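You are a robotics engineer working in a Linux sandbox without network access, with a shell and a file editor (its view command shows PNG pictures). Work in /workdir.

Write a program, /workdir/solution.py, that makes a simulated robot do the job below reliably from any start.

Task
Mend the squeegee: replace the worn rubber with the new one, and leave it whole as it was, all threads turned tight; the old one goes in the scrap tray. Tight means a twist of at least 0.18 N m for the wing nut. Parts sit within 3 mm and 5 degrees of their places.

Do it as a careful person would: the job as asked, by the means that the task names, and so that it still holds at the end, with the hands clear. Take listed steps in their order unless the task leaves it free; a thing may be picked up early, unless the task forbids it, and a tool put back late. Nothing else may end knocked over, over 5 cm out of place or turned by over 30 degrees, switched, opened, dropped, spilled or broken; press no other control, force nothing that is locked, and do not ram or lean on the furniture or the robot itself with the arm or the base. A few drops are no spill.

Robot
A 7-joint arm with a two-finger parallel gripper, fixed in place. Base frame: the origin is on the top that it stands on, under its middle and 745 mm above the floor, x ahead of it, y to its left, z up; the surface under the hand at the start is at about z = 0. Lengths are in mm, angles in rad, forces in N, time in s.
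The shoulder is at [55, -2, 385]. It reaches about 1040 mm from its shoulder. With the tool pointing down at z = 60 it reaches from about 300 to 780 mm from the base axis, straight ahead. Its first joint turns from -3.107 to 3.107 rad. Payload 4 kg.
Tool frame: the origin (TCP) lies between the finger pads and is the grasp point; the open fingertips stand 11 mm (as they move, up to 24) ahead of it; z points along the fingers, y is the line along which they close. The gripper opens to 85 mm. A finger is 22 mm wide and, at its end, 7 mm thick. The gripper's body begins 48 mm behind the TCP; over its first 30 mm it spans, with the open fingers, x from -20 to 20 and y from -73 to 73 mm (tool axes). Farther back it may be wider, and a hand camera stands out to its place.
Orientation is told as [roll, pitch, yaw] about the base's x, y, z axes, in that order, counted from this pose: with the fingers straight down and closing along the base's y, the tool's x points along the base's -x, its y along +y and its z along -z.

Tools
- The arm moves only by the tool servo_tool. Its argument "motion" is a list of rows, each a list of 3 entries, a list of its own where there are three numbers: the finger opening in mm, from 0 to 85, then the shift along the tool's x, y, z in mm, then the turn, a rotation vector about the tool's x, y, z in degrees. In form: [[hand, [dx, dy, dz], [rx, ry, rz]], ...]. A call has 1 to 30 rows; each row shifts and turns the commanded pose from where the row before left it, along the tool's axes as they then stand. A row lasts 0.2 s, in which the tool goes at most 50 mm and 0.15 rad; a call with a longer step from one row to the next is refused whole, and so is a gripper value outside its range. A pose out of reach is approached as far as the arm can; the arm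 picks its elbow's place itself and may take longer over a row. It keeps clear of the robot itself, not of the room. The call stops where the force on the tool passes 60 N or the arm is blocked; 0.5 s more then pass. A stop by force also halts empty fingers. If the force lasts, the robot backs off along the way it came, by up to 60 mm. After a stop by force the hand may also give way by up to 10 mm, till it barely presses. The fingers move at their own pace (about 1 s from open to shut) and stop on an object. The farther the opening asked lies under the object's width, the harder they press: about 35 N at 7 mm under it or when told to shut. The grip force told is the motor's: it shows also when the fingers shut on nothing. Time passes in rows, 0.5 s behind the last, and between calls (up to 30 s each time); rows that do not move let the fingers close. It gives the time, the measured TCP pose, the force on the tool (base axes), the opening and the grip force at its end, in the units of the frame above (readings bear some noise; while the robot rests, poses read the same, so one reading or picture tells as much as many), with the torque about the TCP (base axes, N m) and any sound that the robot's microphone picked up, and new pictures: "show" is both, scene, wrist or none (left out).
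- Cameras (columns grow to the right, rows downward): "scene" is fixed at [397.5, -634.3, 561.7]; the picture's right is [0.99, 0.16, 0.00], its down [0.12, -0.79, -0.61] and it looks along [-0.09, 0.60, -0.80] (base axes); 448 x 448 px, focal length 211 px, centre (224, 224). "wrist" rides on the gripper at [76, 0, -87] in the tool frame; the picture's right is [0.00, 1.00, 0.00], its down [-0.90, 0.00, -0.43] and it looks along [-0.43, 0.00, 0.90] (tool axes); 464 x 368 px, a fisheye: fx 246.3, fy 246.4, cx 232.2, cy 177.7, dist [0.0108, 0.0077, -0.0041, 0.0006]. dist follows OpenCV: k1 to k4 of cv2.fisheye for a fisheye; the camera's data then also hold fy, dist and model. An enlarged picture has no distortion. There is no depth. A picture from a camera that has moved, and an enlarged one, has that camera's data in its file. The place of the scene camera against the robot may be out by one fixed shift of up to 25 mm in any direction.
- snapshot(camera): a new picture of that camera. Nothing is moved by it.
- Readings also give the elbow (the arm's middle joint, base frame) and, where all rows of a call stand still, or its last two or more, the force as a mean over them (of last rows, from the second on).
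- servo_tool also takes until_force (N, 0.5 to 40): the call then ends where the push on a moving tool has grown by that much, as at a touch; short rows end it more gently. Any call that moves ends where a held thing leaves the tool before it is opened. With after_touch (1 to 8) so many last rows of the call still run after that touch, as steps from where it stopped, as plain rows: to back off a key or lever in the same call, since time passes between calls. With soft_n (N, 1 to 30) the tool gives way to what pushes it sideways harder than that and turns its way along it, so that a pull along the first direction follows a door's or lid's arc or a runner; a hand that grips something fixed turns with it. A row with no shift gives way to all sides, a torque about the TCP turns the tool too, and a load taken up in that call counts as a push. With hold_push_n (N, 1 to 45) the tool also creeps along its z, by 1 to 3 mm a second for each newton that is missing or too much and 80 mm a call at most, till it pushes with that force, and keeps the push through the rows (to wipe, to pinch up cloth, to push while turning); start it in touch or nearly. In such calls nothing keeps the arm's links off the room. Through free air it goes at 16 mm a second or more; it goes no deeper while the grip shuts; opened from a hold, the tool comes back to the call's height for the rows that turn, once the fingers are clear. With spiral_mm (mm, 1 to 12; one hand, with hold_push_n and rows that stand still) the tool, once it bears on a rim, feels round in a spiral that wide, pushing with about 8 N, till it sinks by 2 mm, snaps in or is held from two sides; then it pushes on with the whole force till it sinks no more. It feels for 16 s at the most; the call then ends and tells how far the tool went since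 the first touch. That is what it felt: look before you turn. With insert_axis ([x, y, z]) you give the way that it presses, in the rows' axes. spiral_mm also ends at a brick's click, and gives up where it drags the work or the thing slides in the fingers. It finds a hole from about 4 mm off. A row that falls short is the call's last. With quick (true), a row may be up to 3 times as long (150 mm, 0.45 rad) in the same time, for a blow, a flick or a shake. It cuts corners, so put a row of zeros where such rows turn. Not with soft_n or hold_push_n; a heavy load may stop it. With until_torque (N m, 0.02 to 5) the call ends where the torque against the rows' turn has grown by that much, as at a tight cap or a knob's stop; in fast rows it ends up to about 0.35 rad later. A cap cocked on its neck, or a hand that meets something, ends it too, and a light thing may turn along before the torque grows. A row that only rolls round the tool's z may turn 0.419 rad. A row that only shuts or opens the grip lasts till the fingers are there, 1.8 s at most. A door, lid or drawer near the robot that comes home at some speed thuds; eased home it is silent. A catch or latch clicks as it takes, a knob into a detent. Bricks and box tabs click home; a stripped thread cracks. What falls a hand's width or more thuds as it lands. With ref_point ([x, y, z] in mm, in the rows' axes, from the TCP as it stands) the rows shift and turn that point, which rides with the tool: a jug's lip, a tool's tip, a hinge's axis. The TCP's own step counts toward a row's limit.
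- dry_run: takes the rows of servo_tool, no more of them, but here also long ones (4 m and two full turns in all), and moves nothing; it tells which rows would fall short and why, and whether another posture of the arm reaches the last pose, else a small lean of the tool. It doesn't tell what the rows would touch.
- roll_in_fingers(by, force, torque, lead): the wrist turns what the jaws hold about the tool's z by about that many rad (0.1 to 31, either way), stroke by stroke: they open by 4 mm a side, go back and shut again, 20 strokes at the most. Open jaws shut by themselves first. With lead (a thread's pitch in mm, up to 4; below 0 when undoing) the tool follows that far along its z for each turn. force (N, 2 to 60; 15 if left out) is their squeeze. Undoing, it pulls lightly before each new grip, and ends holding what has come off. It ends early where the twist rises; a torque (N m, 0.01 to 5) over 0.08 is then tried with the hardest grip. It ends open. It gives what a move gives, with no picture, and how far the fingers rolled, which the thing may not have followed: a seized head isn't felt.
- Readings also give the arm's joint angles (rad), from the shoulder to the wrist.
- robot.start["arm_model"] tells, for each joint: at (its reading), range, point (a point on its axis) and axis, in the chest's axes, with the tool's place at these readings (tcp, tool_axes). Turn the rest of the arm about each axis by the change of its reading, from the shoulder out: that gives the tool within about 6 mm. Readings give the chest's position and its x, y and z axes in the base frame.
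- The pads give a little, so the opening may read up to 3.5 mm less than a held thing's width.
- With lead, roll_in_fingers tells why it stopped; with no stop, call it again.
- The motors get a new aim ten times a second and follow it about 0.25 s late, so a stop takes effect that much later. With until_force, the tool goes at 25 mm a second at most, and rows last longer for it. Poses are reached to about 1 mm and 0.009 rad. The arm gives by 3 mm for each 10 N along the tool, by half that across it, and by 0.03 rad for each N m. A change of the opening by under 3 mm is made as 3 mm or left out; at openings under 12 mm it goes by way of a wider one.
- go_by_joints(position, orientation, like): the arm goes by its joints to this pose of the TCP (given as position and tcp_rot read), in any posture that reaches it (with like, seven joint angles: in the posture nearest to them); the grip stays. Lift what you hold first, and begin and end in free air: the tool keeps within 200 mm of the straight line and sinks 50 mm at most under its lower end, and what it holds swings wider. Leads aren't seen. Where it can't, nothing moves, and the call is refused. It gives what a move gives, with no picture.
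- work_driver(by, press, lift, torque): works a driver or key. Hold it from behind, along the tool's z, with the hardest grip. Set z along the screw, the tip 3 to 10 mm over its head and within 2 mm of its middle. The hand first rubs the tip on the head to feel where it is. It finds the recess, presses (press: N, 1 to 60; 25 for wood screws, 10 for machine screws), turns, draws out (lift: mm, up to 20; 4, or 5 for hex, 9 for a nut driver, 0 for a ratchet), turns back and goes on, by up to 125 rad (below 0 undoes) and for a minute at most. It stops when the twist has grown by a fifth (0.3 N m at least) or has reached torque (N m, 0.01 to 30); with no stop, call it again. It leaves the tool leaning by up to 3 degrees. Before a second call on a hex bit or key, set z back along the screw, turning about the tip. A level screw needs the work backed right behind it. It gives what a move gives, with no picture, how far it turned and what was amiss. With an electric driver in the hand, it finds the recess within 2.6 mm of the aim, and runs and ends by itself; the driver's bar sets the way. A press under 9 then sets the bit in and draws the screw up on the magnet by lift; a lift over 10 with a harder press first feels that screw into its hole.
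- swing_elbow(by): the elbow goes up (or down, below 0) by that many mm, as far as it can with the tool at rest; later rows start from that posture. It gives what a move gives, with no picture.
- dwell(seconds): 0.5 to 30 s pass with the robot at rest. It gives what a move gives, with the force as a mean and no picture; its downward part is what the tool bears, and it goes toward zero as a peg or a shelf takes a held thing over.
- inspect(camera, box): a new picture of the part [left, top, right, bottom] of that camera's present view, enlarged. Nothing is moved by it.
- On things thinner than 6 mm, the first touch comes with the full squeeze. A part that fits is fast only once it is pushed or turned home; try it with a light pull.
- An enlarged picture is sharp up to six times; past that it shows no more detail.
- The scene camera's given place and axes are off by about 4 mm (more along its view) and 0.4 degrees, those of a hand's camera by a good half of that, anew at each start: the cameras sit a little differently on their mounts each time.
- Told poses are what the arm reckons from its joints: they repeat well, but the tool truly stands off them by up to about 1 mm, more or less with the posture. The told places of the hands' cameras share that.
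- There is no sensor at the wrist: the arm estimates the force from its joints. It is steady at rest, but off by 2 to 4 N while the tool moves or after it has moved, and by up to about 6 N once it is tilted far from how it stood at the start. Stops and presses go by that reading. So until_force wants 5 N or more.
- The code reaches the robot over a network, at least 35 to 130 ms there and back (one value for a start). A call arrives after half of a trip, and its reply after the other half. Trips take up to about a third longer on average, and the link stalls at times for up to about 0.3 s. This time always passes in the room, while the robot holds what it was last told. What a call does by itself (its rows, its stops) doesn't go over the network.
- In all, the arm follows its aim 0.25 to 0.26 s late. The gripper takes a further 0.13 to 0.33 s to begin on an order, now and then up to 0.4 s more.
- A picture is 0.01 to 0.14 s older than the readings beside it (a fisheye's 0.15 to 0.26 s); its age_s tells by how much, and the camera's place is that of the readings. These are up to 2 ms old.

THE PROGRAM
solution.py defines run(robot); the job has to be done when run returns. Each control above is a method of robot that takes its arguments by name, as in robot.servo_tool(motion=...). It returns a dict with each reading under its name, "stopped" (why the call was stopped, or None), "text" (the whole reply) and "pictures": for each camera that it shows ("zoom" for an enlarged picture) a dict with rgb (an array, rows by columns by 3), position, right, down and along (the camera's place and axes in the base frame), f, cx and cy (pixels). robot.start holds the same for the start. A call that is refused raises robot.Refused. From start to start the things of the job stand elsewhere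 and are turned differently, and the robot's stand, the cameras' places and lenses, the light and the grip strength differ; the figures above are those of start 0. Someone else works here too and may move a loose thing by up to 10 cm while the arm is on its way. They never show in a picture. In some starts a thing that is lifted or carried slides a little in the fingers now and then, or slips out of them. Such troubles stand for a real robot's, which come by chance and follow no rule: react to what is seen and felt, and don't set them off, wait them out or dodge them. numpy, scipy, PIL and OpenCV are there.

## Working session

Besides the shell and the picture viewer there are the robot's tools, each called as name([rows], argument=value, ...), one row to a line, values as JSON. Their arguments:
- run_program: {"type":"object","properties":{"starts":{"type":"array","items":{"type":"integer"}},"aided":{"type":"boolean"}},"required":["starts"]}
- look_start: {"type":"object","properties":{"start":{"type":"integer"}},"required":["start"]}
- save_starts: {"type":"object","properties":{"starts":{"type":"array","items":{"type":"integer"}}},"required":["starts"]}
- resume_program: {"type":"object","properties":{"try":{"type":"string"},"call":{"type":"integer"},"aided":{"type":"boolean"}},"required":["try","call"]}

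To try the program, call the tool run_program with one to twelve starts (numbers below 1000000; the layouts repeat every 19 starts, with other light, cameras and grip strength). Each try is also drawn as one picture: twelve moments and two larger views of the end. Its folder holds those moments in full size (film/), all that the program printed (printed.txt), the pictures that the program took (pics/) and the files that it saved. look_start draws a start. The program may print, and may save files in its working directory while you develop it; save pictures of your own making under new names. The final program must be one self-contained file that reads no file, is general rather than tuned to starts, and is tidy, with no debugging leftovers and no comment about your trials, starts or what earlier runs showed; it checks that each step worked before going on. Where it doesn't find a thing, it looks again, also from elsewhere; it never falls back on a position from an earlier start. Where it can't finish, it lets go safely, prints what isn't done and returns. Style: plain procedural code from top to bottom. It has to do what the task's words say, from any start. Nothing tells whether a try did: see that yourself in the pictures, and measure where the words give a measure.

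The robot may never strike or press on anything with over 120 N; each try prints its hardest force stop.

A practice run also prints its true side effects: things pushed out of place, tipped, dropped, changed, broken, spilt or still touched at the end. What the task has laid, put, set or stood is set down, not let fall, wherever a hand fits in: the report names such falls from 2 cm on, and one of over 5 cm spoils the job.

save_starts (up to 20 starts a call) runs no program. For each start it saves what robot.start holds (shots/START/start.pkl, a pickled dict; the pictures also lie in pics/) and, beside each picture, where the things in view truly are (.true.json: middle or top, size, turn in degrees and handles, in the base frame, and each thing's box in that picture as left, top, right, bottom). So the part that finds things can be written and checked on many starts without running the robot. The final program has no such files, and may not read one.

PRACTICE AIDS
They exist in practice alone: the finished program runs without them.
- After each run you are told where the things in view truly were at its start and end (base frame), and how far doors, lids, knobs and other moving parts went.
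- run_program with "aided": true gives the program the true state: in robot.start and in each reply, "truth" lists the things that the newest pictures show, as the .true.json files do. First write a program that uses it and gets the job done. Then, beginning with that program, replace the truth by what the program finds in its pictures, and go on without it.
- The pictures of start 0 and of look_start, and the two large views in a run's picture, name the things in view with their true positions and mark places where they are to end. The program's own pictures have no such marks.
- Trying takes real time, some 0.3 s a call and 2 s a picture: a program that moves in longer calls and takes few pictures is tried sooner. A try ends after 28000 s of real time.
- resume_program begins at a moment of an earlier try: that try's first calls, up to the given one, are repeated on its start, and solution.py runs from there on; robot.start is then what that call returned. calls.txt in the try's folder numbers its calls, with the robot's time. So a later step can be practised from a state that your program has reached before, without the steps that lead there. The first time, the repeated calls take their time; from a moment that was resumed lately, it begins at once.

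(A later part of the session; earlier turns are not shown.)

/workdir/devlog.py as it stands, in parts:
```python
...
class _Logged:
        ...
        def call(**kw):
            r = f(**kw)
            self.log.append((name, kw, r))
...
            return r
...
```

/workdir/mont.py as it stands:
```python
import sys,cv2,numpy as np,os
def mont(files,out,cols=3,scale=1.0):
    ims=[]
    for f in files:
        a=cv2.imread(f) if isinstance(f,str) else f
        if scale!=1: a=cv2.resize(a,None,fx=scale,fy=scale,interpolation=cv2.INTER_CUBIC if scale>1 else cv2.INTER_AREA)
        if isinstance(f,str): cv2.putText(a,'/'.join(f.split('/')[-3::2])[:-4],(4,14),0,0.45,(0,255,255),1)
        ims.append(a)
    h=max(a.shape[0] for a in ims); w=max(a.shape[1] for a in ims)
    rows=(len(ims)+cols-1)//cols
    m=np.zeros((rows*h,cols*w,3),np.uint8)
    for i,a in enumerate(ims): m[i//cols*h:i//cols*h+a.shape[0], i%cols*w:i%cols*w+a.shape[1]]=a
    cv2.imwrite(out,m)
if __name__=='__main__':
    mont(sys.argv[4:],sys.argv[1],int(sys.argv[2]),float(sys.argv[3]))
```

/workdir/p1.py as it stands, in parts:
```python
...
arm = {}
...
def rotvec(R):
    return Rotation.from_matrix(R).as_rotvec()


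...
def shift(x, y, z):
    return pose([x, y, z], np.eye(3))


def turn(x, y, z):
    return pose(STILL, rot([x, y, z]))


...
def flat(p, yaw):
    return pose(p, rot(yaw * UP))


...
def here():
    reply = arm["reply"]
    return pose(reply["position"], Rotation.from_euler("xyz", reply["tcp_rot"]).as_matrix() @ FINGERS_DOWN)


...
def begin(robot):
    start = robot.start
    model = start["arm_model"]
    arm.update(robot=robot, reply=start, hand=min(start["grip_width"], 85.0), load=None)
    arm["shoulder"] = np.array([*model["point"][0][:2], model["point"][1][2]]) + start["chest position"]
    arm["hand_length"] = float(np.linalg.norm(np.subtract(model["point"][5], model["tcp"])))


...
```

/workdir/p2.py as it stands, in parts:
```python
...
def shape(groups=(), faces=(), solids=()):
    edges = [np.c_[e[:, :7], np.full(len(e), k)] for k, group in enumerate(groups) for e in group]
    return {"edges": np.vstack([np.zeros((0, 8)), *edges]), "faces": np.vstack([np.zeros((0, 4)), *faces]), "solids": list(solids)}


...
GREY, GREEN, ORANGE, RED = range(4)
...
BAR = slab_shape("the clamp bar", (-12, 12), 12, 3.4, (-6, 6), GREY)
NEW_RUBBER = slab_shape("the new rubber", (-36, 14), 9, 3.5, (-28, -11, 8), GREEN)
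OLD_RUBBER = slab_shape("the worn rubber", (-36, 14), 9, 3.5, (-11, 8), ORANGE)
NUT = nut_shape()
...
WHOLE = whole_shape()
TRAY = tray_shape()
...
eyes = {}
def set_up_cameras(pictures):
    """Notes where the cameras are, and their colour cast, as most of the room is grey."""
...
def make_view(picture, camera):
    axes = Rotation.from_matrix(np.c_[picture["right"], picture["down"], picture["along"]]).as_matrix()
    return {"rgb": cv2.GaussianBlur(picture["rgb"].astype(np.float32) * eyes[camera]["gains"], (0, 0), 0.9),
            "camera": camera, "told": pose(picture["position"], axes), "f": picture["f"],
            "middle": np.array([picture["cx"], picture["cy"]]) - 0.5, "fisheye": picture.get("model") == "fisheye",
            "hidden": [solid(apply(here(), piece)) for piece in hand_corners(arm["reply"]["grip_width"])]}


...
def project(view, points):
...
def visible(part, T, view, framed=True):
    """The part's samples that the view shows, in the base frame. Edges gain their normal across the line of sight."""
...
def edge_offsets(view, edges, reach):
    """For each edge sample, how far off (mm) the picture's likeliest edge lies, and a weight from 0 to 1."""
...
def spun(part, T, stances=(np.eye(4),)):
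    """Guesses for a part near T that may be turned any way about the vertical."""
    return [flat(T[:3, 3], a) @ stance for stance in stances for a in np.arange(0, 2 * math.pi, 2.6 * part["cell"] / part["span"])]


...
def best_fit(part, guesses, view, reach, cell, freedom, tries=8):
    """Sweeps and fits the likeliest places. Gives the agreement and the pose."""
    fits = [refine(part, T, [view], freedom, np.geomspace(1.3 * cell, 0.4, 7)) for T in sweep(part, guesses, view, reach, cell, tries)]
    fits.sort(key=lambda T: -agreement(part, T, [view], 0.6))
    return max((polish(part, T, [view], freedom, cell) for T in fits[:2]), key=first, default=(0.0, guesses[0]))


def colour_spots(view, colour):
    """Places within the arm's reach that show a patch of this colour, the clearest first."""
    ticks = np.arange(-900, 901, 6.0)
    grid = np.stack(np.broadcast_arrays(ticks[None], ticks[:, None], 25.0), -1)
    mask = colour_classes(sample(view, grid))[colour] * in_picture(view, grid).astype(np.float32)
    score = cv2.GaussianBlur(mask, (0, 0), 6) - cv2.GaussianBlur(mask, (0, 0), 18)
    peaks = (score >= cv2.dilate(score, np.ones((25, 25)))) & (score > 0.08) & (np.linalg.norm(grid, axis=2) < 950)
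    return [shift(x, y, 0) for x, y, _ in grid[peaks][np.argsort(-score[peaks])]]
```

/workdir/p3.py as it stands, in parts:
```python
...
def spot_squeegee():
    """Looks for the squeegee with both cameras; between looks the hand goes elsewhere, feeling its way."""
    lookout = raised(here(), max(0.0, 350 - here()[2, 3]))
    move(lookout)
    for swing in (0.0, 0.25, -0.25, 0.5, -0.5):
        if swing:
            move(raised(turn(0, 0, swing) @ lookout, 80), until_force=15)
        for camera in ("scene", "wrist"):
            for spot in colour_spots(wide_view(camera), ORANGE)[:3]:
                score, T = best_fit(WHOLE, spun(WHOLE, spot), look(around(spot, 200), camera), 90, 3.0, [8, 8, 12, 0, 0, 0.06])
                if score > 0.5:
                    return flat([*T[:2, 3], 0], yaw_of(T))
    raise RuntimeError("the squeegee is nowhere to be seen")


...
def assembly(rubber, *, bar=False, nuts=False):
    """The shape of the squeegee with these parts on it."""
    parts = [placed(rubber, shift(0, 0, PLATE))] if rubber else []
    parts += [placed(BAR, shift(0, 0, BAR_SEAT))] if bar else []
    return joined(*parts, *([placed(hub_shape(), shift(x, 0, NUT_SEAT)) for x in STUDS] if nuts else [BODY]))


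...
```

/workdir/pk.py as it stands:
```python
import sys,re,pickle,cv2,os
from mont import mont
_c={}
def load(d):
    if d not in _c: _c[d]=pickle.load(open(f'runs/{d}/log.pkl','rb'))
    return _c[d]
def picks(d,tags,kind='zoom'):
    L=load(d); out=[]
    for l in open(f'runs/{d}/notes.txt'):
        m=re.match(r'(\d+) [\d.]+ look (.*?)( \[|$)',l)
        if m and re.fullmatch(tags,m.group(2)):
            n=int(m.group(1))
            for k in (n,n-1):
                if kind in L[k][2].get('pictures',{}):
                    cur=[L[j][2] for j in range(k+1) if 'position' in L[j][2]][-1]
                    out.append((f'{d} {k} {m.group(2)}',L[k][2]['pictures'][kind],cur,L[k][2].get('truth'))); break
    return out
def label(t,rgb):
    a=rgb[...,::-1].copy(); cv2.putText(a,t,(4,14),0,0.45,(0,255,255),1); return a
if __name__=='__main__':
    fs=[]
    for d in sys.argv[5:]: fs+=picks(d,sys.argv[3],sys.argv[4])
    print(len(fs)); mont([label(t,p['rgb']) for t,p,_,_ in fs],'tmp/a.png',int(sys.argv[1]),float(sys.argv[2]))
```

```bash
    if not carry(raised(place, CARRY_HEIGHT - place[2, 3]) @ np.linalg.inv(slab["hold"])):
        return False
    check_hold(slab)
    return holding() and lower(place @ np.linalg.inv(slab["hold"]), 30, 7) < 8 and holding()


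def transfer(slab, goals, attempt):
    """Takes the slab to one of the goals, or else to the spare place. Tells whether it was laid at a goal."""
    S, solids, spare = find(slab), obstacles(slab), bench["spare"]
    opening, laid = slab["width"] + (7 if near(S, at(0, 0, 30), 12, 4) else 11), False
    starts = sorted(((cost + strain(S @ G, opening, solids), G) for cost, G in slab_grasps(slab, attempt)), key=first)[:120]
    ends = [(0, goal) for goal in goals] + [(25, spare @ turn(0, 0, a)) for a in (0, math.pi)]
    _, G, goal = min(((cost + more + strain(T @ G, slab["width"], solids), G, T) for cost, G in starts for more, T in ends), key=first)
    if not take(slab, G, opening, (slab["width"] - 5, slab["width"] + 3)) or not lift(CARRY_HEIGHT):
        return False
    if near(goal, at(0, 0, 30), 12, 4):
        front = at(np.clip(on_bench(S)[0, 3], -120, 120), -110, CARRY_HEIGHT)[:3, 3]
        way = (shift(*(front - S[:3, 3])[:2], 0) @ here(), pose(front, goal[:3, :3]) @ G, raised(goal, CARRY_HEIGHT - goal[2, 3]) @ G)
        laid = all(carry(T) for T in way) and slide_on_studs(slab, goal)
    elif any(goal is wanted for wanted in goals):
        laid = set_down(slab, goal)
    if not laid and holding() and lift(CARRY_HEIGHT):
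        set_down(slab, min((spare @ turn(0, 0, a) for a in (0, math.pi)), key=lambda T: strain(T @ G, slab["width"], solids)))
    if holding():
        let_go(slab["width"] + 6)
    return laid


# The wing nuts. The fingers take a nut by its wings, with the TCP at NUT_GRIP above its underside.

NUT_GRIP, NUT_FREE, PITCH = 36.0, 51.3, 1.0


def stud_under(nut):
    """The place on the bar of the stud that the nut sits on, or None."""
    seats = [at(x, 0, NUT_SEAT) for x in STUDS]
    x_y_z = nut["pose"][:3, 3]
    sitting = tilt_of(nut["pose"]) < 0.3 and x_y_z[2] > NUT_SEAT - 3
    return next((T for T in seats if sitting and np.linalg.norm(T[:2, 3] - x_y_z[:2]) < 3.5), None)


def take_by_wings(nut, level):
    nut["pose"] = flat([*nut["pose"][:2, 3], level], yaw_of(nut["pose"]))
    grasps = [upright([0, 0, NUT_GRIP], side) for side in (0, math.pi)]
    return take(nut, min(grasps, key=lambda G: abs(wrist_roll(nut["pose"] @ G))), 16, (2.0, 6.0))


def stroke(grip_point, way, pace=0.4, **options):
    """One stroke on a nut, undoing (way 1) or doing up (-1), after a new grip if the wrist needs one.

    The grip point follows the thread. Gives the reason of a stop, or None."""
    if way * present_roll() > 0.6:
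        centred = rows_through([upright(grip_point, lean_and_yaw(here())[1])], 42)
        stop = run_rows([[42.0, STILL, STILL], *centred, *roll_rows(-way * math.pi, 0, 42), [42.0, STILL, STILL], [0.0, STILL, STILL]])
        if stop or not on_wings():
            return stop or "no grip"
    before, arm["slack"] = present_roll(), arm["reply"]["wrist_torque"][2]
    angle = way * math.pi / 2 - before
    stop = run_rows(roll_rows(angle, angle * PITCH / (2 * math.pi), 0, pace), **options)
    grip_point[2] = max(grip_point[2] + (present_roll() - before) * PITCH / (2 * math.pi), NUT_SEAT + NUT_GRIP)
    return stop


def on_wings():
    return 2.0 < arm["reply"]["grip_width"] < 6.5


def sight_stud(nut, seat):
    """With the nut in the fingers near the stud: how well the nut fits, its pose, and the same for the stud."""
    view = look(np.vstack([apply(here(), load_points()), around(seat, 8)]))
    nut_score, N = polish(NUT, here() @ nut["hold"], [view], [1.5, 1.0, 0, 0, 0, 0], 1.0)
    beside = dict(view, hidden=view["hidden"] + placed(NUT, N)["solids"])
    return (nut_score, N, *polish(STUD, seat, [beside], [2, 2, 0, 0, 0, 0], 1.2))


def unscrew(nut, seat):
    """Takes the nut off its stud. Tells whether it is free and in the fingers."""
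    level = NUT_SEAT if nut["pose"][2, 3] < NUT_SEAT + 1.5 else nut["pose"][2, 3]
    if not take_by_wings(nut, level):
        return False
    grip_point = nut["pose"][:3, 3] + NUT_GRIP * UP
    nut["hold"] = np.linalg.inv(upright([0, 0, NUT_GRIP], 0))
    for free in (NUT_FREE, NUT_FREE + PITCH):
        while grip_point[2] < free + NUT_GRIP and on_wings() and not stroke(grip_point, 1):
            pass
        if grip_point[2] < free + NUT_GRIP or not on_wings():
            break
        engaged = here()
        move(raised(engaged, 16), 4)
        if not holding() or sight_stud(nut, seat)[2] > 0.4:
            return holding()
        move(engaged, 4, until_force=8)
    let_go(42)
    return False


def nut_grasps():
    """Grasps on the wings' faces or across their tips, from above or from any side, each with its drawback and opening."""
    for quarter, angle in itertools.product(range(4), np.arange(20) * 0.1):
        tips = quarter % 2
        grasp = flat([0, 0, 12], quarter * math.pi / 2) @ turn(0, angle, 0) @ upright([0, 0, 20 if tips else 24], 0)
        yield 6 * angle + 5 * tips, grasp, 46 if tips else 16


def pick_up_nut(nut, attempt):
    """Takes a loose nut however it lies."""
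    solids, options = obstacles(nut), []
    for cost, G, opening in nut_grasps():
        T = nut["pose"] @ G
        options.append((cost + 60 * max(0.0, math.pi - tilt_of(T) - 0.45) + 3 * strain(T, opening, solids), G, opening))
    _, G, opening = sorted(options, key=first)[attempt // 2]
    return take(nut, G, opening, (2.0, 40.0)) and lift(nut["pose"][2, 3] + 20)


def stand_nut(nut, place):
    """Sets the held nut down as upright as the hand can lean."""
    lean, solids, options = min(math.pi - tilt_of(nut["hold"]), 1.08), obstacles(nut), []
    for yaw in np.arange(12) * math.pi / 6:
        T = flat(STILL, yaw_of(bench["frame"]) + yaw) @ turn(0, lean, 0) @ upright(STILL, 0)
        points = apply(T, load_points())
        T[:3, 3] = place[:3, 3] - [*points[:, :2].mean(0), points[:, 2].min()]
        options.append((strain(T, nut["gripped"] + 12, solids) + 3 * lean * abs(wrist_roll(T)) + abs(wrist_roll(T) - present_roll()), T))
    T = min(options, key=first)[1]
    if carry(raised(T, 34)):
        lower(T, 6 + 6 * lean, 6)
    if holding():
        let_go(nut["gripped"] + 14)
        nut["pose"] = flat(place[:3, 3], yaw_of(nut["pose"]))


def park_nut(nut):
    """Sees to it that the nut stands free on the table, wherever it is now."""
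    for attempt in range(8):
        N = find(nut)
        x, y, z = on_bench(N)[:3, 3]
        if tilt_of(N) < 0.15 and abs(z) < 3 and not (abs(x) < 165 and y > -70):
            return
        room = 24 if tilt_of(N) < 0.5 else 45
        place, seat = bare_place(*nut["parking"], room, room), stud_under(nut)
        find(nut)
        if unscrew(nut, seat) if seat is not None else pick_up_nut(nut, attempt):
            stand_nut(nut, place)
    raise RuntimeError("a wing nut can't be set aside")


def set_on_stud(nut, seat):
    """Takes the standing nut and sets it on the stud's tip. Gives the point to turn it about, or None."""
    place = nut["pose"]
    if not take_by_wings(nut, 0.0):
        return None
    nut["hold"] = np.linalg.inv(upright([0, 0, here()[2, 3]], 0))
    T = upright(seat[:3, 3] + (NUT_FREE - NUT_SEAT + NUT_GRIP) * UP, 0)
    T = upright(T[:3, 3], bearing(T) + 1.5 * math.pi)
    if lift(CARRY_HEIGHT) and carry(raised(T, 9) @ shift(-18, 0, 0)):
        nut_score, N, stud_score, S = sight_stud(nut, seat)
        if nut_score > 0.55 and stud_score > 0.4 and near(N, here() @ nut["hold"], 1.8, 1):
            aim = shift(*(S[:2, 3] - N[:2, 3]), NUT_FREE - N[2, 3]) @ here()
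            move(raised(aim, 9))
            if lower(aim, 4, 6) < 3 and holding():
                return np.r_[aim[:2, 3], NUT_FREE + NUT_GRIP]
    if holding() and lift(CARRY_HEIGHT):
        stand_nut(nut, place)
    return None


def screw_down(grip_point):
    """Turns the held nut down its stud. Tells whether it came tight, by the twist that it bears."""
    lags = 0
    for _ in range(20):
        stop = stroke(grip_point, -1, 0.4 if grip_point[2] > NUT_SEAT + NUT_GRIP + 1.8 else 0.15, until_torque=0.3)
        if arm["reply"]["grip_width"] > 6.5 and lags < 2:
            lags, grip_point[2] = lags + 1, grip_point[2] + 2
            grip(18)
            move(raised(here(), 2))
            grip(0)
        if not on_wings():
            return False
        for _ in range(5 if stop else 0):
            run_rows(roll_rows(-0.04, 0, 0))
            if arm["reply"]["wrist_torque"][2] - arm["slack"] > 0.32:
                return True
    return False


# The steps of the job.

def park_bar(bar):
    for attempt in range(6):
        place = bare_place(95, -175, 125, 32)
        transfer(bar, [place], attempt)
        B = on_bench(find(bar))
        if B[2, 3] < 4 and tilt_of(B) < 0.08 and apply(B, bar["edges"][:, :3])[:, 1].max() < -50:
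            return
    raise RuntimeError("the clamp bar can't be set aside")


def scrap(rubber, tray):
    for attempt in range(6):
        T = find(tray)
        laid = transfer(rubber, [T @ turn(0, 0, a) @ shift(0, -rubber["middle"], 4) for a in (0, math.pi)], attempt)
        outline = apply(np.linalg.inv(find(tray)) @ find(rubber), rubber["edges"][:, :3])
        if np.all(np.abs(outline) < [135, 55, 22]) and (laid or attempt > 1):
            return
    raise RuntimeError("the worn rubber doesn't get into the tray")


def fit_slab(slab, level, below):
    for attempt in range(6):
        transfer(slab, [at(0, 0, level)], attempt)
        if near(find(slab), at(0, 0, level), 3.5, 0.06):
            return
        if not near(slab["pose"], at(0, 0, level), 150, 4):
            measure_squeegee(below)
    raise RuntimeError(f"{slab['name']} doesn't go onto the studs")


def fit_nut(nut, x):
    for _ in range(7):
        park_nut(nut)
        grip_point = set_on_stud(nut, at(x, 0, NUT_SEAT))
        if grip_point is not None:
            tight = screw_down(grip_point)
            let_go(42)
            N = find(nut)
            if tight and stud_under(nut) is not None and N[2, 3] < NUT_SEAT + 2:
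                return
    raise RuntimeError("a wing nut doesn't come tight")


def mend(left):
    """Does the job; strikes each step off the list when it is done."""
    find_squeegee()
    calibrate()
    old, bar = add_thing(OLD_RUBBER, at(0, 0, PLATE)), add_thing(BAR, at(0, 0, BAR_SEAT))
    nuts = [add_thing(dict(NUT, parking=(100 + 0.75 * x, -105)), at(x, 0, NUT_SEAT)) for x in STUDS]
    tray, new = discover(TRAY, RED), discover(NEW_RUBBER, GREEN)
    for nut in nuts:
        park_nut(nut)
    left.pop(0)
    bench["spare"] = bare_place(-90, -170, 125, 50)
    park_bar(bar)
    left.pop(0)
    scrap(old, tray)
    left.pop(0)
    for slab, level, below in ((new, PLATE, assembly(None)), (bar, BAR_SEAT, assembly(NEW_RUBBER))):
        bench["spare"] = bare_place(-90, -170, 125, 50)
        measure_squeegee(below)
        fit_slab(slab, level, below)
        left.pop(0)
    for nut, x in zip(nuts, STUDS):
        fit_nut(nut, x)
        left.pop(0)
    measure_squeegee(assembly(NEW_RUBBER, bar=True, nuts=True))
    left.pop(0)


def run(robot):
    begin(robot)
    set_up_cameras(robot.start["pictures"])
    left = ["take off the wing nuts", "take off the clamp bar", "put the worn rubber in the tray", "fit the new rubber",
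            "fit the clamp bar", "tighten the first nut", "tighten the second nut", "tighten the third nut", "check the squeegee"]
    try:
        mend(left)
        print("The squeegee is mended.")
    except (RuntimeError, robot.Refused) as trouble:
        print(f"Stopped, because {trouble}. Not done: {', '.join(left)}.")
        if holding():
            move(raised(here(), -120), 4, until_force=7)
            let_go(arm["load"]["gripped"] + 12)
    move(raised(here(), max(0.0, 220 - here()[2, 3])))
E
cat > devlog.py <<'E'


import pickle as _pickle, os as _os, traceback as _tb, time as _time
class _Logged:
    def __init__(self, robot):
        self._r = robot; self.start = robot.start; self.Refused = robot.Refused; self.log = [('start', {}, robot.start)]
    def __getattr__(self, name):
        f = getattr(self._r, name)
        def call(**kw):
            r = f(**kw)
            self.log.append((name, kw, r))
            if name == 'servo_tool':
                odd = [l for l in r['text'].split('\n') if ('sound' in l or 'heard' in l or 'reach' in l or 'short' in l) and not l.startswith('stopped')]
                if r['stopped'] or odd: note('   STOP', (r['stopped'] or '')[:90], odd, _short(r))
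            return r
        return call
_LOG, _ROBOT, _FITS, _DEPTH = [], [], [], [0]
_START = int(_os.getcwd().split('start')[-1]) if 'start' in _os.getcwd() else -1
def _short(r):
    return 'p %s F %s Tz %s w %s j %s' % (r['position'], r['contact_force'], r['wrist_torque'][2], r['grip_width'], np.round(r['joint angles'], 1).tolist())
def _fmt(x):
    if isinstance(x, np.ndarray) and x.shape == (4, 4):
        T = on_bench(x) if 'frame' in bench else x
        return '<%.1f %.1f %.1f y%.1f t%.1f>' % (*T[:3, 3], math.degrees(yaw_of(T)), math.degrees(tilt_of(T)))
    if isinstance(x, dict): return x.get('name', 'model' if 'edges' in x else 'view')
    if isinstance(x, (tuple, list)): return '(' + ' '.join(_fmt(y) for y in x[:6]) + ')'
    if isinstance(x, (np.ndarray, float)): return str(np.round(x, 2).tolist())
    return str(x)[:150]
def note(*a):
    _LOG.append('%d %.0f ' % (len(_ROBOT[0].log) - 1, arm.get('reply', {}).get('clock', 0)) + ' ' * _DEPTH[0] + ' '.join(_fmt(x) for x in a))
    with open('notes.txt', 'a') as f: f.write(_LOG[-1] + '\n')
_NAMES = {'the clamp bar': 'clamp bar', 'the new rubber': 'new rubber', 'the worn rubber': 'worn rubber', 'a wing nut': 'wing nut', 'the scrap tray': 'scrap tray'}
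def _true(thing, T):
    tr = next((r['truth'] for n, _, r in _ROBOT[0].log[::-1] if r.get('truth')), None)
    c = [x for x in tr or [] if x['name'] == _NAMES[thing['name']]]
    if not c: return ''
    mid = apply(T, (thing['edges'][:, :3].max(0) * [1, 1, 1] + thing['edges'][:, :3].min(0) * [1, 1, 0]) / 2)
    n = min(c, key=lambda x: np.linalg.norm(x['centre'] - mid))
    return 'err %s yaw %.0f tilt %s' % (np.round(mid - n['centre'], 1).tolist(), (math.degrees(yaw_of(T)) - n['yaw'] + 90) % 180 - 90, n.get('tilt'))
def _wrap(name, before=False, extra=None, when=None):
    f = globals()[name]
    def g(*a, **k):
        if before: note('>', name, *a)
        _DEPTH[0] += 1
        try: out = f(*a, **k)
        finally: _DEPTH[0] -= 1
        if when is None or when(a, out): note(name, *([] if before else a[:1]), '=', out, *([extra(a, out)] if extra else []))
        return out
    globals()[name] = g
_make_view = make_view
def make_view(picture, camera):
    v = _make_view(picture, camera); v['call'] = len(_ROBOT[0].log) - 1; return v
_polish = polish
def polish(part, T, views, freedom, reach):
    out = _polish(part, T, views, freedom, reach)
    _FITS.append(dict(part=part.get('name') or {k: part[k] for k in ('edges', 'faces', 'solids')}, guess=T, q=out[0], T=out[1], calls=[v['call'] for v in views], error=eyes['wrist']['error'], frame=bench.get('frame')))
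    return out
_st = lambda a, o: _short(arm['reply'])
_wrap('best_fit', when=lambda a, o: 'name' not in a[0])
_wrap('study', extra=lambda a, o: _true(a[0], o[1]))
_wrap('calibrate', extra=lambda a, o: (untwist(eyes['wrist']['error']) * [1, 1, 1, 57, 57, 57], bench['frame'][:2, 3], math.degrees(yaw_of(bench['frame']))))
_wrap('measure_squeegee', extra=lambda a, o: (_FITS[-1]['q'], bench['frame'][:2, 3], math.degrees(yaw_of(bench['frame']))))
_wrap('travel', when=lambda a, o: not o, extra=_st)
_wrap('check_hold', extra=lambda a, o: (_FITS[-1]['q'], untwist(np.linalg.inv(_FITS[-1]['guess']) @ _FITS[-1]['T']) * [1, 1, 1, 57, 57, 57], _true(a[0], here() @ a[0]['hold'])))
_wrap('take', extra=lambda a, o: (a[1][:3, 3], 'lean', math.pi - tilt_of(a[1]), 'roll', present_roll(), _short(arm['reply'])))
_wrap('sight_stud', extra=lambda a, o: ('in hand', untwist(np.linalg.inv(here() @ a[0]['hold']) @ o[1])[:2], _true(a[0], o[1])))
_wrap('stroke', extra=_st)
for _n in ('lower', 'screw_down'): _wrap(_n, extra=_st)
for _n in ('bare_place', 'slide_on_studs', 'set_down', 'set_on_stud', 'unscrew', 'pick_up_nut', 'spot_squeegee'): _wrap(_n)
for _n in ('transfer', 'park_nut', 'fit_nut', 'stand_nut', 'discover'): _wrap(_n, before=True)
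_holding = holding
def holding():
    had = arm['load']; out = _holding()
    if had and not out: note('LOST', had, had['pose'])
    return out
_search = search
def search(thing):
    note('SEARCH', thing, thing['pose'])
    for T in _search(thing):
        note('candidate', T); yield T
if _os.path.exists('/workdir/trial.py'): exec(open('/workdir/trial.py').read())
_run = run
def run(robot):
    lr = _Logged(robot); _ROBOT[:] = [lr]
    try:
        _run(lr)
    except Exception:
        _LOG.append(_tb.format_exc()); open('notes.txt', 'a').write(_LOG[-1]); raise
    finally:
        for n, kw, r in lr.log:
            for p in r.get('pictures', {}).values(): p['rgb'] = cv2.imencode('.png', p['rgb'])[1] if p['rgb'].ndim == 3 else p['rgb']
        with open('log.pkl', 'wb') as f: _pickle.dump(lr.log, f)
        with open('fits.pkl', 'wb') as f: _pickle.dump(_FITS, f)
E
cat > trial.py <<'E'
def mend(left):
    find_squeegee()
    calibrate()
    old, bar = add_thing(OLD_RUBBER, at(0, 0, PLATE)), add_thing(BAR, at(0, 0, BAR_SEAT))
    nuts = [add_thing(dict(NUT, parking=(100 + 0.75 * x, -105)), at(x, 0, NUT_SEAT)) for x in STUDS]
    tray, new = discover(TRAY, RED), discover(NEW_RUBBER, GREEN)
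    bare_place(100, -105, 24, 24); bare_place(-90, -170, 125, 50)
    find(nuts[0]); find(bar)
E
cat > mk.sh <<'E'
cat p1.py p2.py p3.py devlog.py > solution.py && python3 -m py_compile solution.py
E
sh mk.sh; python3 -c "
exec(open('p1.py').read()+open('p2.py').read()+open('p3.py').read())"
```

```text
/dev/vda        252G  2.4G   79G   3% /
```

```bash
cd /workdir && cat > dev.py <<'E'
import sys,os,pickle,time
exec(open('/workdir/p1.py').read()+open('/workdir/p2.py').read()+open('/workdir/p3.py').read())
from pk import picks,label
from mont import mont
np.set_printoptions(precision=2,suppress=True,linewidth=200)
_c={}
def load(d):
    if d not in _c:
        _c.clear(); _c[d]=pickle.load(open(f'/workdir/runs/{d}/log.pkl','rb'))
    return _c[d]
def dec(p): return dict(p,rgb=cv2.imdecode(p['rgb'],1)) if p['rgb'].ndim<3 else p
def setup(run):
    s=load(run)[0][2] if isinstance(run,str) else run
    class R: start=s
    begin(R); set_up_cameras({k:dec(p) for k,p in s['pictures'].items()})
def view_at(run,k):
    L=load(run); arm['reply']=[L[j][2] for j in range(k+1) if 'position' in L[j][2]][-1]
    p=dec(list(L[k][2]['pictures'].values())[-1]); v=make_view(p,L[k][1].get('camera','wrist'))
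    v.update(tag=f'{run} {k}',raw=p['rgb'],tool=here(),truth=L[k][2].get('truth'),reply=arm['reply']); return v
def views(run,tags):
    out=[]
    for t,p,cur,tr in picks(run,tags):
        arm['reply']=cur; v=make_view(p,'wrist'); v.update(tag=t,raw=p['rgb'],tool=here(),truth=tr,reply=cur); out.append(v)
    return out
def fits(run): return pickle.load(open(f'/workdir/runs/{run}/fits.pkl','rb'))
PARTS={p['name']:p for p in (BAR,NEW_RUBBER,OLD_RUBBER,NUT,TRAY)}
def trueF(run):
    b=[x for x in load(run)[0][2]['truth'] if x['name']=='clamp bar'][0]
    return flat([*b['centre'][:2],0],math.radians(b['yaw']))
def overlay(v,items,scale=2,crop=None,text=''):
    a=cv2.resize(v['raw'][...,::-1],None,fx=scale,fy=scale,interpolation=cv2.INTER_CUBIC).copy()
    for part,T in items:
        e,_=visible(part,T,v); p=e[:,:3]
        if not len(p): continue
        o,w=edge_offsets(v,e,0.35)
        for q,ww in zip((project(v,p)+0.5)*scale-0.5,w):
            cv2.circle(a,tuple(np.round(q*16).astype(int)),20,(0,int(255*ww),int(255*(1-ww))),-1,cv2.LINE_AA,4)
    if crop: a=a[crop[1]*scale:crop[3]*scale,crop[0]*scale:crop[2]*scale].copy()
    cv2.putText(a,v['tag'].replace('_start','/')+' '+text,(4,14),0,0.45,(0,255,255),1)
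    return a
def six(T): return np.r_[T[:3,3],np.degrees(rotvec(T[:3,:3]))]
def calibrated(run):
    setup(run); eyes['wrist']['error'],F=pickle.load(open('/workdir/tmp/mounts.pkl','rb'))[run]; return F
def tru(v,name,near=None):
    c=[x for x in v['truth'] if x['name']==name]
    if not c: return None
    return min(c,key=lambda x:np.linalg.norm(np.array(x['centre'])-near)) if near is not None else c[0]
R6=['006_start%d'%i for i in (0,1,3,8,9,11,13,14)]; R7=['007_start%d'%i for i in (0,1,6,9,13,14)]
E
cat > show.py <<'E'
"""show.py cols scale run:call[,call..] ...  -- the pictures of these calls with the fits made on them"""
exec(open('/workdir/dev.py').read())
ims=[]
for arg in sys.argv[3:]:
    run,calls=arg.split(':'); run=run.replace('/','_start'); setup(run); Fs=fits(run); L=load(run)
    for c in calls.split(','):
        k=int(c)
        while not L[k][2].get('pictures'): k-=1
        mine=[f for f in Fs if k in f['calls']]; v=view_at(run,k); best={}
        for f in mine:
            key=f['part'] if isinstance(f['part'],str) else len(f['part']['edges'])
            if key not in best or (len(f['calls']),f['q'])>(len(best[key]['calls']),best[key]['q']): best[key]=f
            eyes['wrist']['error']=f['error']
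        a=overlay(v,[(PARTS[f['part']] if isinstance(f['part'],str) else f['part'],f['T']) for f in best.values()],1,text=' '.join('%.2f'%f['q'] for f in best.values()))
        b=np.zeros((464,464,3),np.uint8); b[:a.shape[0],:a.shape[1]]=a[:464,:464]; ims.append(b)
mont(ims,'/workdir/tmp/a.png',int(sys.argv[1]),float(sys.argv[2]))
E
cat > t10.py <<'E'
exec(open('dev.py').read())
import json
for i in range(19):
    s=pickle.load(open(f'shots/{i}/start.pkl','rb')); tr=json.load(open(f'shots/{i}/pics/000_scene.true.json'))
    tr=tr if isinstance(tr,list) else tr['things']
    b=[x for x in tr if x['name']=='clamp bar'][0]; F=flat([*b['centre'][:2],0],math.radians(b['yaw'])); iF=np.linalg.inv(F)
    setup(s)
    print(i,eyes['scene']['gains'],eyes['wrist']['gains'],*[[np.round((iF@T)[:2,3]).astype(int).tolist() for T in colour_spots(eyes[c]['wide'],k)[:2]] for c,k in (('scene',ORANGE),('wrist',ORANGE),('scene',RED),('scene',GREEN))])
for run in R7:
    F=calibrated(run); v=views(run,'overview')[-1]
    t=time.time(); q,T=best_fit(WHOLE,spun(WHOLE,F@shift(30,-30,0)),v,70,3.0,[8,8,5,0,0,.06]); print(run,round(q,2),six(np.linalg.inv(F)@T),round(time.time()-t,1))
    q,T=best_fit(TRAY,spun(TRAY,F@shift(300,-30,0)),v,96,4.0,TRAY['freedom']); print('   tray',round(q,2),six(np.linalg.inv(F)@T))
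    m=assembly(OLD_RUBBER,bar=True,nuts=True); eyes['wrist']['error']=np.eye(4)
    print('   ',[ (round(q,2),six(np.linalg.inv(F)@T)[:3].round(1).tolist()) for q,T in [best_fit(m,[F@shift(5,4,z)@turn(0,0,a) for z in (-6,0,6) for a in (-.03,0,.03)],v,22,1.5,[5,5,5,.004,.004,.02],3) for v in views(run,'calib')]])
E
python3 t10.py
```

```text
0 [0.99 0.99 1.02] [0.97 0.99 1.04] [[-36, 67], [-192, 577]] [[-42, 67], [78, 349]] [[240, 1], [354, 1]] [[-306, -29], [-24, 571]]
1 [1.04 1.   0.96] [0.98 0.97 1.05] [[2, 67]] [[-10, 61], [248, 247]] [[248, 19]] [[-298, 103]]
2 [0.99 1.01 1.  ] [1. 1. 1.] [[18, 97], [0, -17]] [[0, 61], [-276, -11]] [[246, -5], [372, -5]] [[-162, 73]]
3 [0.98 0.99 1.04] [0.95 1.   1.07] [[8, 75], [-220, 609]] [[-22, 69], [62, 321]] [[236, 9]] [[-148, -237], [-52, 573]]
4 [0.95 0.99 1.07] [0.98 0.96 1.06] [[-28, 67], [-22, -35]] [[-28, 67], [182, 367]] [[218, -29]] [[-268, -23]]
5 [1.   0.98 1.02] [0.96 0.98 1.07] [[20, 55], [296, 349]] [[26, 55], [44, 427]] [[248, -35], [416, -29]] [[-160, 49]]
6 [1. 1. 1.] [0.97 0.98 1.05] [[-46, 85], [104, 307]] [[20, 67], [-142, 271]] [[236, -11]] [[-322, 25], [-64, 601]]
7 [0.98 1.   1.03] [0.96 0.98 1.07] [[-4, 73], [-316, -17]] [[14, 61], [-112, 517]] [[236, 7]] [[-232, -107], [68, 445]]
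8 [1.04 0.98 0.99] [0.99 0.98 1.03] [[-2, 67], [100, 343]] [[58, 55], [-326, 385]] [[394, 1], [286, 1]] [[-278, -11], [-110, 517]]
9 [0.95 1.   1.05] [0.95 1.   1.06] [[-14, 59], [-8, 437]] [[46, 53]] [[262, -13]] [[-194, -133], [148, 425]]
10 [1.   0.98 1.02] [0.95 0.99 1.07] [[-16, 61], [152, -491]] [[26, 469], [-22, 61]] [[254, 7]] [[-274, 49]]
11 [1.   0.99 1.01] [0.98 0.99 1.04] [[0, 81], [-96, 531]] [[36, 75], [-84, 375]] [[270, 15], [360, 15]] [[-150, -81], [-618, 165]]
12 [1.04 0.99 0.98] [1.01 0.98 1.01] [[2, 77], [-190, 527]] [[-10, 65], [134, 293]] [[260, 5], [440, 5]] [[-310, -121], [-40, 485]]
13 [0.98 0.99 1.03] [0.97 0.98 1.05] [[-22, 55], [62, 511]] [[26, 61], [92, 517]] [[224, -11]] [[-316, -71], [212, 493]]
14 [0.9  1.   1.12] [0.91 0.98 1.14] [[-14, 55], [-92, 553]] [[22, 61], [214, 307]] [[232, -11]] [[-254, -131], [28, 523]]
15 [0.98 1.   1.02] [0.93 1.   1.09] [[20, 47], [-118, 383]] [[-16, 65], [128, 287]] [[260, -19]] [[-202, -139], [38, 365]]
16 [0.98 0.99 1.03] [1.01 0.97 1.03] [[10, 67], [-164, 577]] [[52, 67], [118, 241]] [[388, 1], [268, 1]] [[-260, -35], [-8, 517]]
17 [0.95 0.99 1.06] [0.96 0.98 1.07] [[-4, 53], [86, 233]] [[-28, 71], [134, 269]] [[242, -13]] [[-334, -91], [-52, 455]]
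18 [1.02 1.01 0.97] [1.   0.99 1.01] [[1, 69], [154, 400]] [[52, 61]] [[256, 1]] [[-414, -92], [294, 379]]
007_start0 0.78 [-0.24  1.26 -1.23  0.    0.   -0.13] 0.4
   tray 0.89 [321.27   1.51   0.    -0.     0.    -0.14]
    [(0.77, [0.6, 0.4, -3.4]), (0.79, [1.3, 0.2, -3.1]), (0.79, [-0.2, -0.7, -3.5]), (0.83, [-1.3, -0.2, -3.7])]
007_start1 0.79 [-0.41 -0.52 -0.08 -0.    0.    0.11] 0.3
   tray 0.91 [317.03   1.62   0.     0.    -0.     0.15]
    [(0.79, [3.4, 1.9, -7.9]), (0.75, [2.0, -2.6, -8.1]), (0.76, [-2.9, -2.2, -8.1]), (0.78, [-2.5, 2.9, -8.3])]
007_start6 0.8 [ 0.69 -0.13  0.77  0.   -0.   -0.05] 0.4
   tray 0.91 [322.06   1.03   0.    -0.     0.     0.13]
    [(0.77, [3.6, 4.4, -0.8]), (0.75, [4.4, -2.9, -0.7]), (0.77, [-2.8, -6.0, -0.7]), (0.76, [-4.8, 2.3, -0.6])]
007_start9 0.72 [ 0.4  -0.81 -1.3   0.   -0.    0.46] 0.3
   tray 0.84 [ 323.72    3.23   -0.     -0.     -0.   -179.75]
    [(0.78, [1.1, -0.4, 4.4]), (0.71, [-0.8, -1.5, 4.2]), (0.74, [-1.9, 0.4, 4.2]), (0.74, [1.0, 0.7, 4.9])]
007_start13 0.77 [ 0.49  1.57 -0.88  0.   -0.   -0.08] 0.4
   tray 0.87 [322.57   2.1    0.     0.     0.   179.71]
    [(0.77, [-0.3, -3.5, 0.8]), (0.76, [-3.1, 0.2, 0.8]), (0.77, [-0.3, 3.3, 0.6]), (0.79, [3.5, -0.2, -0.1])]
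007_start14 0.76 [ 0.44  0.81 -1.09  0.    0.    0.29] 0.3
   tray 0.89 [ 322.75    3.59   -0.     -0.     -0.   -179.82]
    [(0.79, [-0.0, -5.3, -3.5]), (0.79, [-4.5, 0.3, -3.1]), (0.77, [-0.5, 4.9, -3.6]), (0.81, [4.7, 0.9, -4.9])]
```

```bash
cd /workdir && sed -i 's/cv2.GaussianBlur(mask, (0, 0), 6) - cv2.GaussianBlur(mask, (0, 0), 18)/cv2.GaussianBlur(mask, (0, 0), 8) - cv2.GaussianBlur(mask, (0, 0), 32)/; s/(score > 0.08)/(score > 0.06)/' p2.py && sed -i 's/best_fit(WHOLE, spun(WHOLE, spot), look(around(spot, 200), camera)/best_fit(WHOLE, spun(WHOLE, spot, [shift(0, -50, 0)]), look(around(spot, 200), camera)/' p3.py && python3 t10.py | head -19 | cut -c38- && sh mk.sh
```

```text
[-18, 61], [-192, 577]] [[-42, 67], [84, 349]] [[282, 1]] [[-312, -41], [-18, 571]]
[8, 67]] [[2, 61], [242, 247]] [[284, 19]] [[-274, 103]]
], [294, 349]] [[0, 61], [-276, -11]] [[276, 1]] [[-162, 73]]
[-4, 69], [-220, 609]] [[-4, 63], [56, 321]] [[272, 15]] [[-148, -237], [-52, 573]]
[-28, 49], [158, 391]] [[-10, 61], [182, 367]] [[242, -23]] [[-268, -17]]
[14, 49], [296, 349]] [[8, 55], [44, 427]] [[272, -29], [440, -29]] [[-160, 37]]
73], [98, 307]] [[8, 67], [-136, 271]] [[266, -5]] [[-322, 25], [-58, 601]]
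[-4, 67], [-322, -17]] [[8, 61], [-112, 517]] [[272, 7]] [[-226, -107], [68, 445]]
[16, 61], [94, 343]] [[52, 55], [-410, 391]] [[346, 1]] [[-308, -23], [-110, 517]]
[16, 53], [-8, 437]] [[40, 53]] [[304, -7]] [[-212, -127], [148, 425]]
[[8, 61], [152, -503]] [[26, 469], [-4, 61]] [[320, 7]] [[-292, 55]]
[[0, 75], [-96, 531]] [[12, 75], [-84, 375]] [[312, 15]] [[-144, -81], [-618, 171]]
[[14, 71], [-190, 527]] [[2, 59], [134, 293]] [[440, 5], [296, 5]] [[-304, -121], [-40, 485]]
[[-22, 49], [56, 517]] [[8, 55], [92, 517]] [[260, -11]] [[-328, -71], [212, 493]]
[[-14, 49], [-92, 553]] [[10, 55], [208, 313]] [[268, -5]] [[-242, -131], [28, 523]]
[[20, 41], [-118, 383]] [[2, 65], [122, 287]] [[296, -19]] [[-208, -139], [38, 365]]
[[22, 55], [-164, 577]] [[46, 61], [-338, 595]] [[346, 7]] [[-284, -41], [-2, 511]]
[[-4, 47], [74, 233]] [[-22, 65], [128, 269]] [[272, -13]] [[-322, -97], [-52, 455]]
[[1, 69], [154, 400]] [[52, 61]] [[303, 6]] [[-414, -92], [294, 379]]
```

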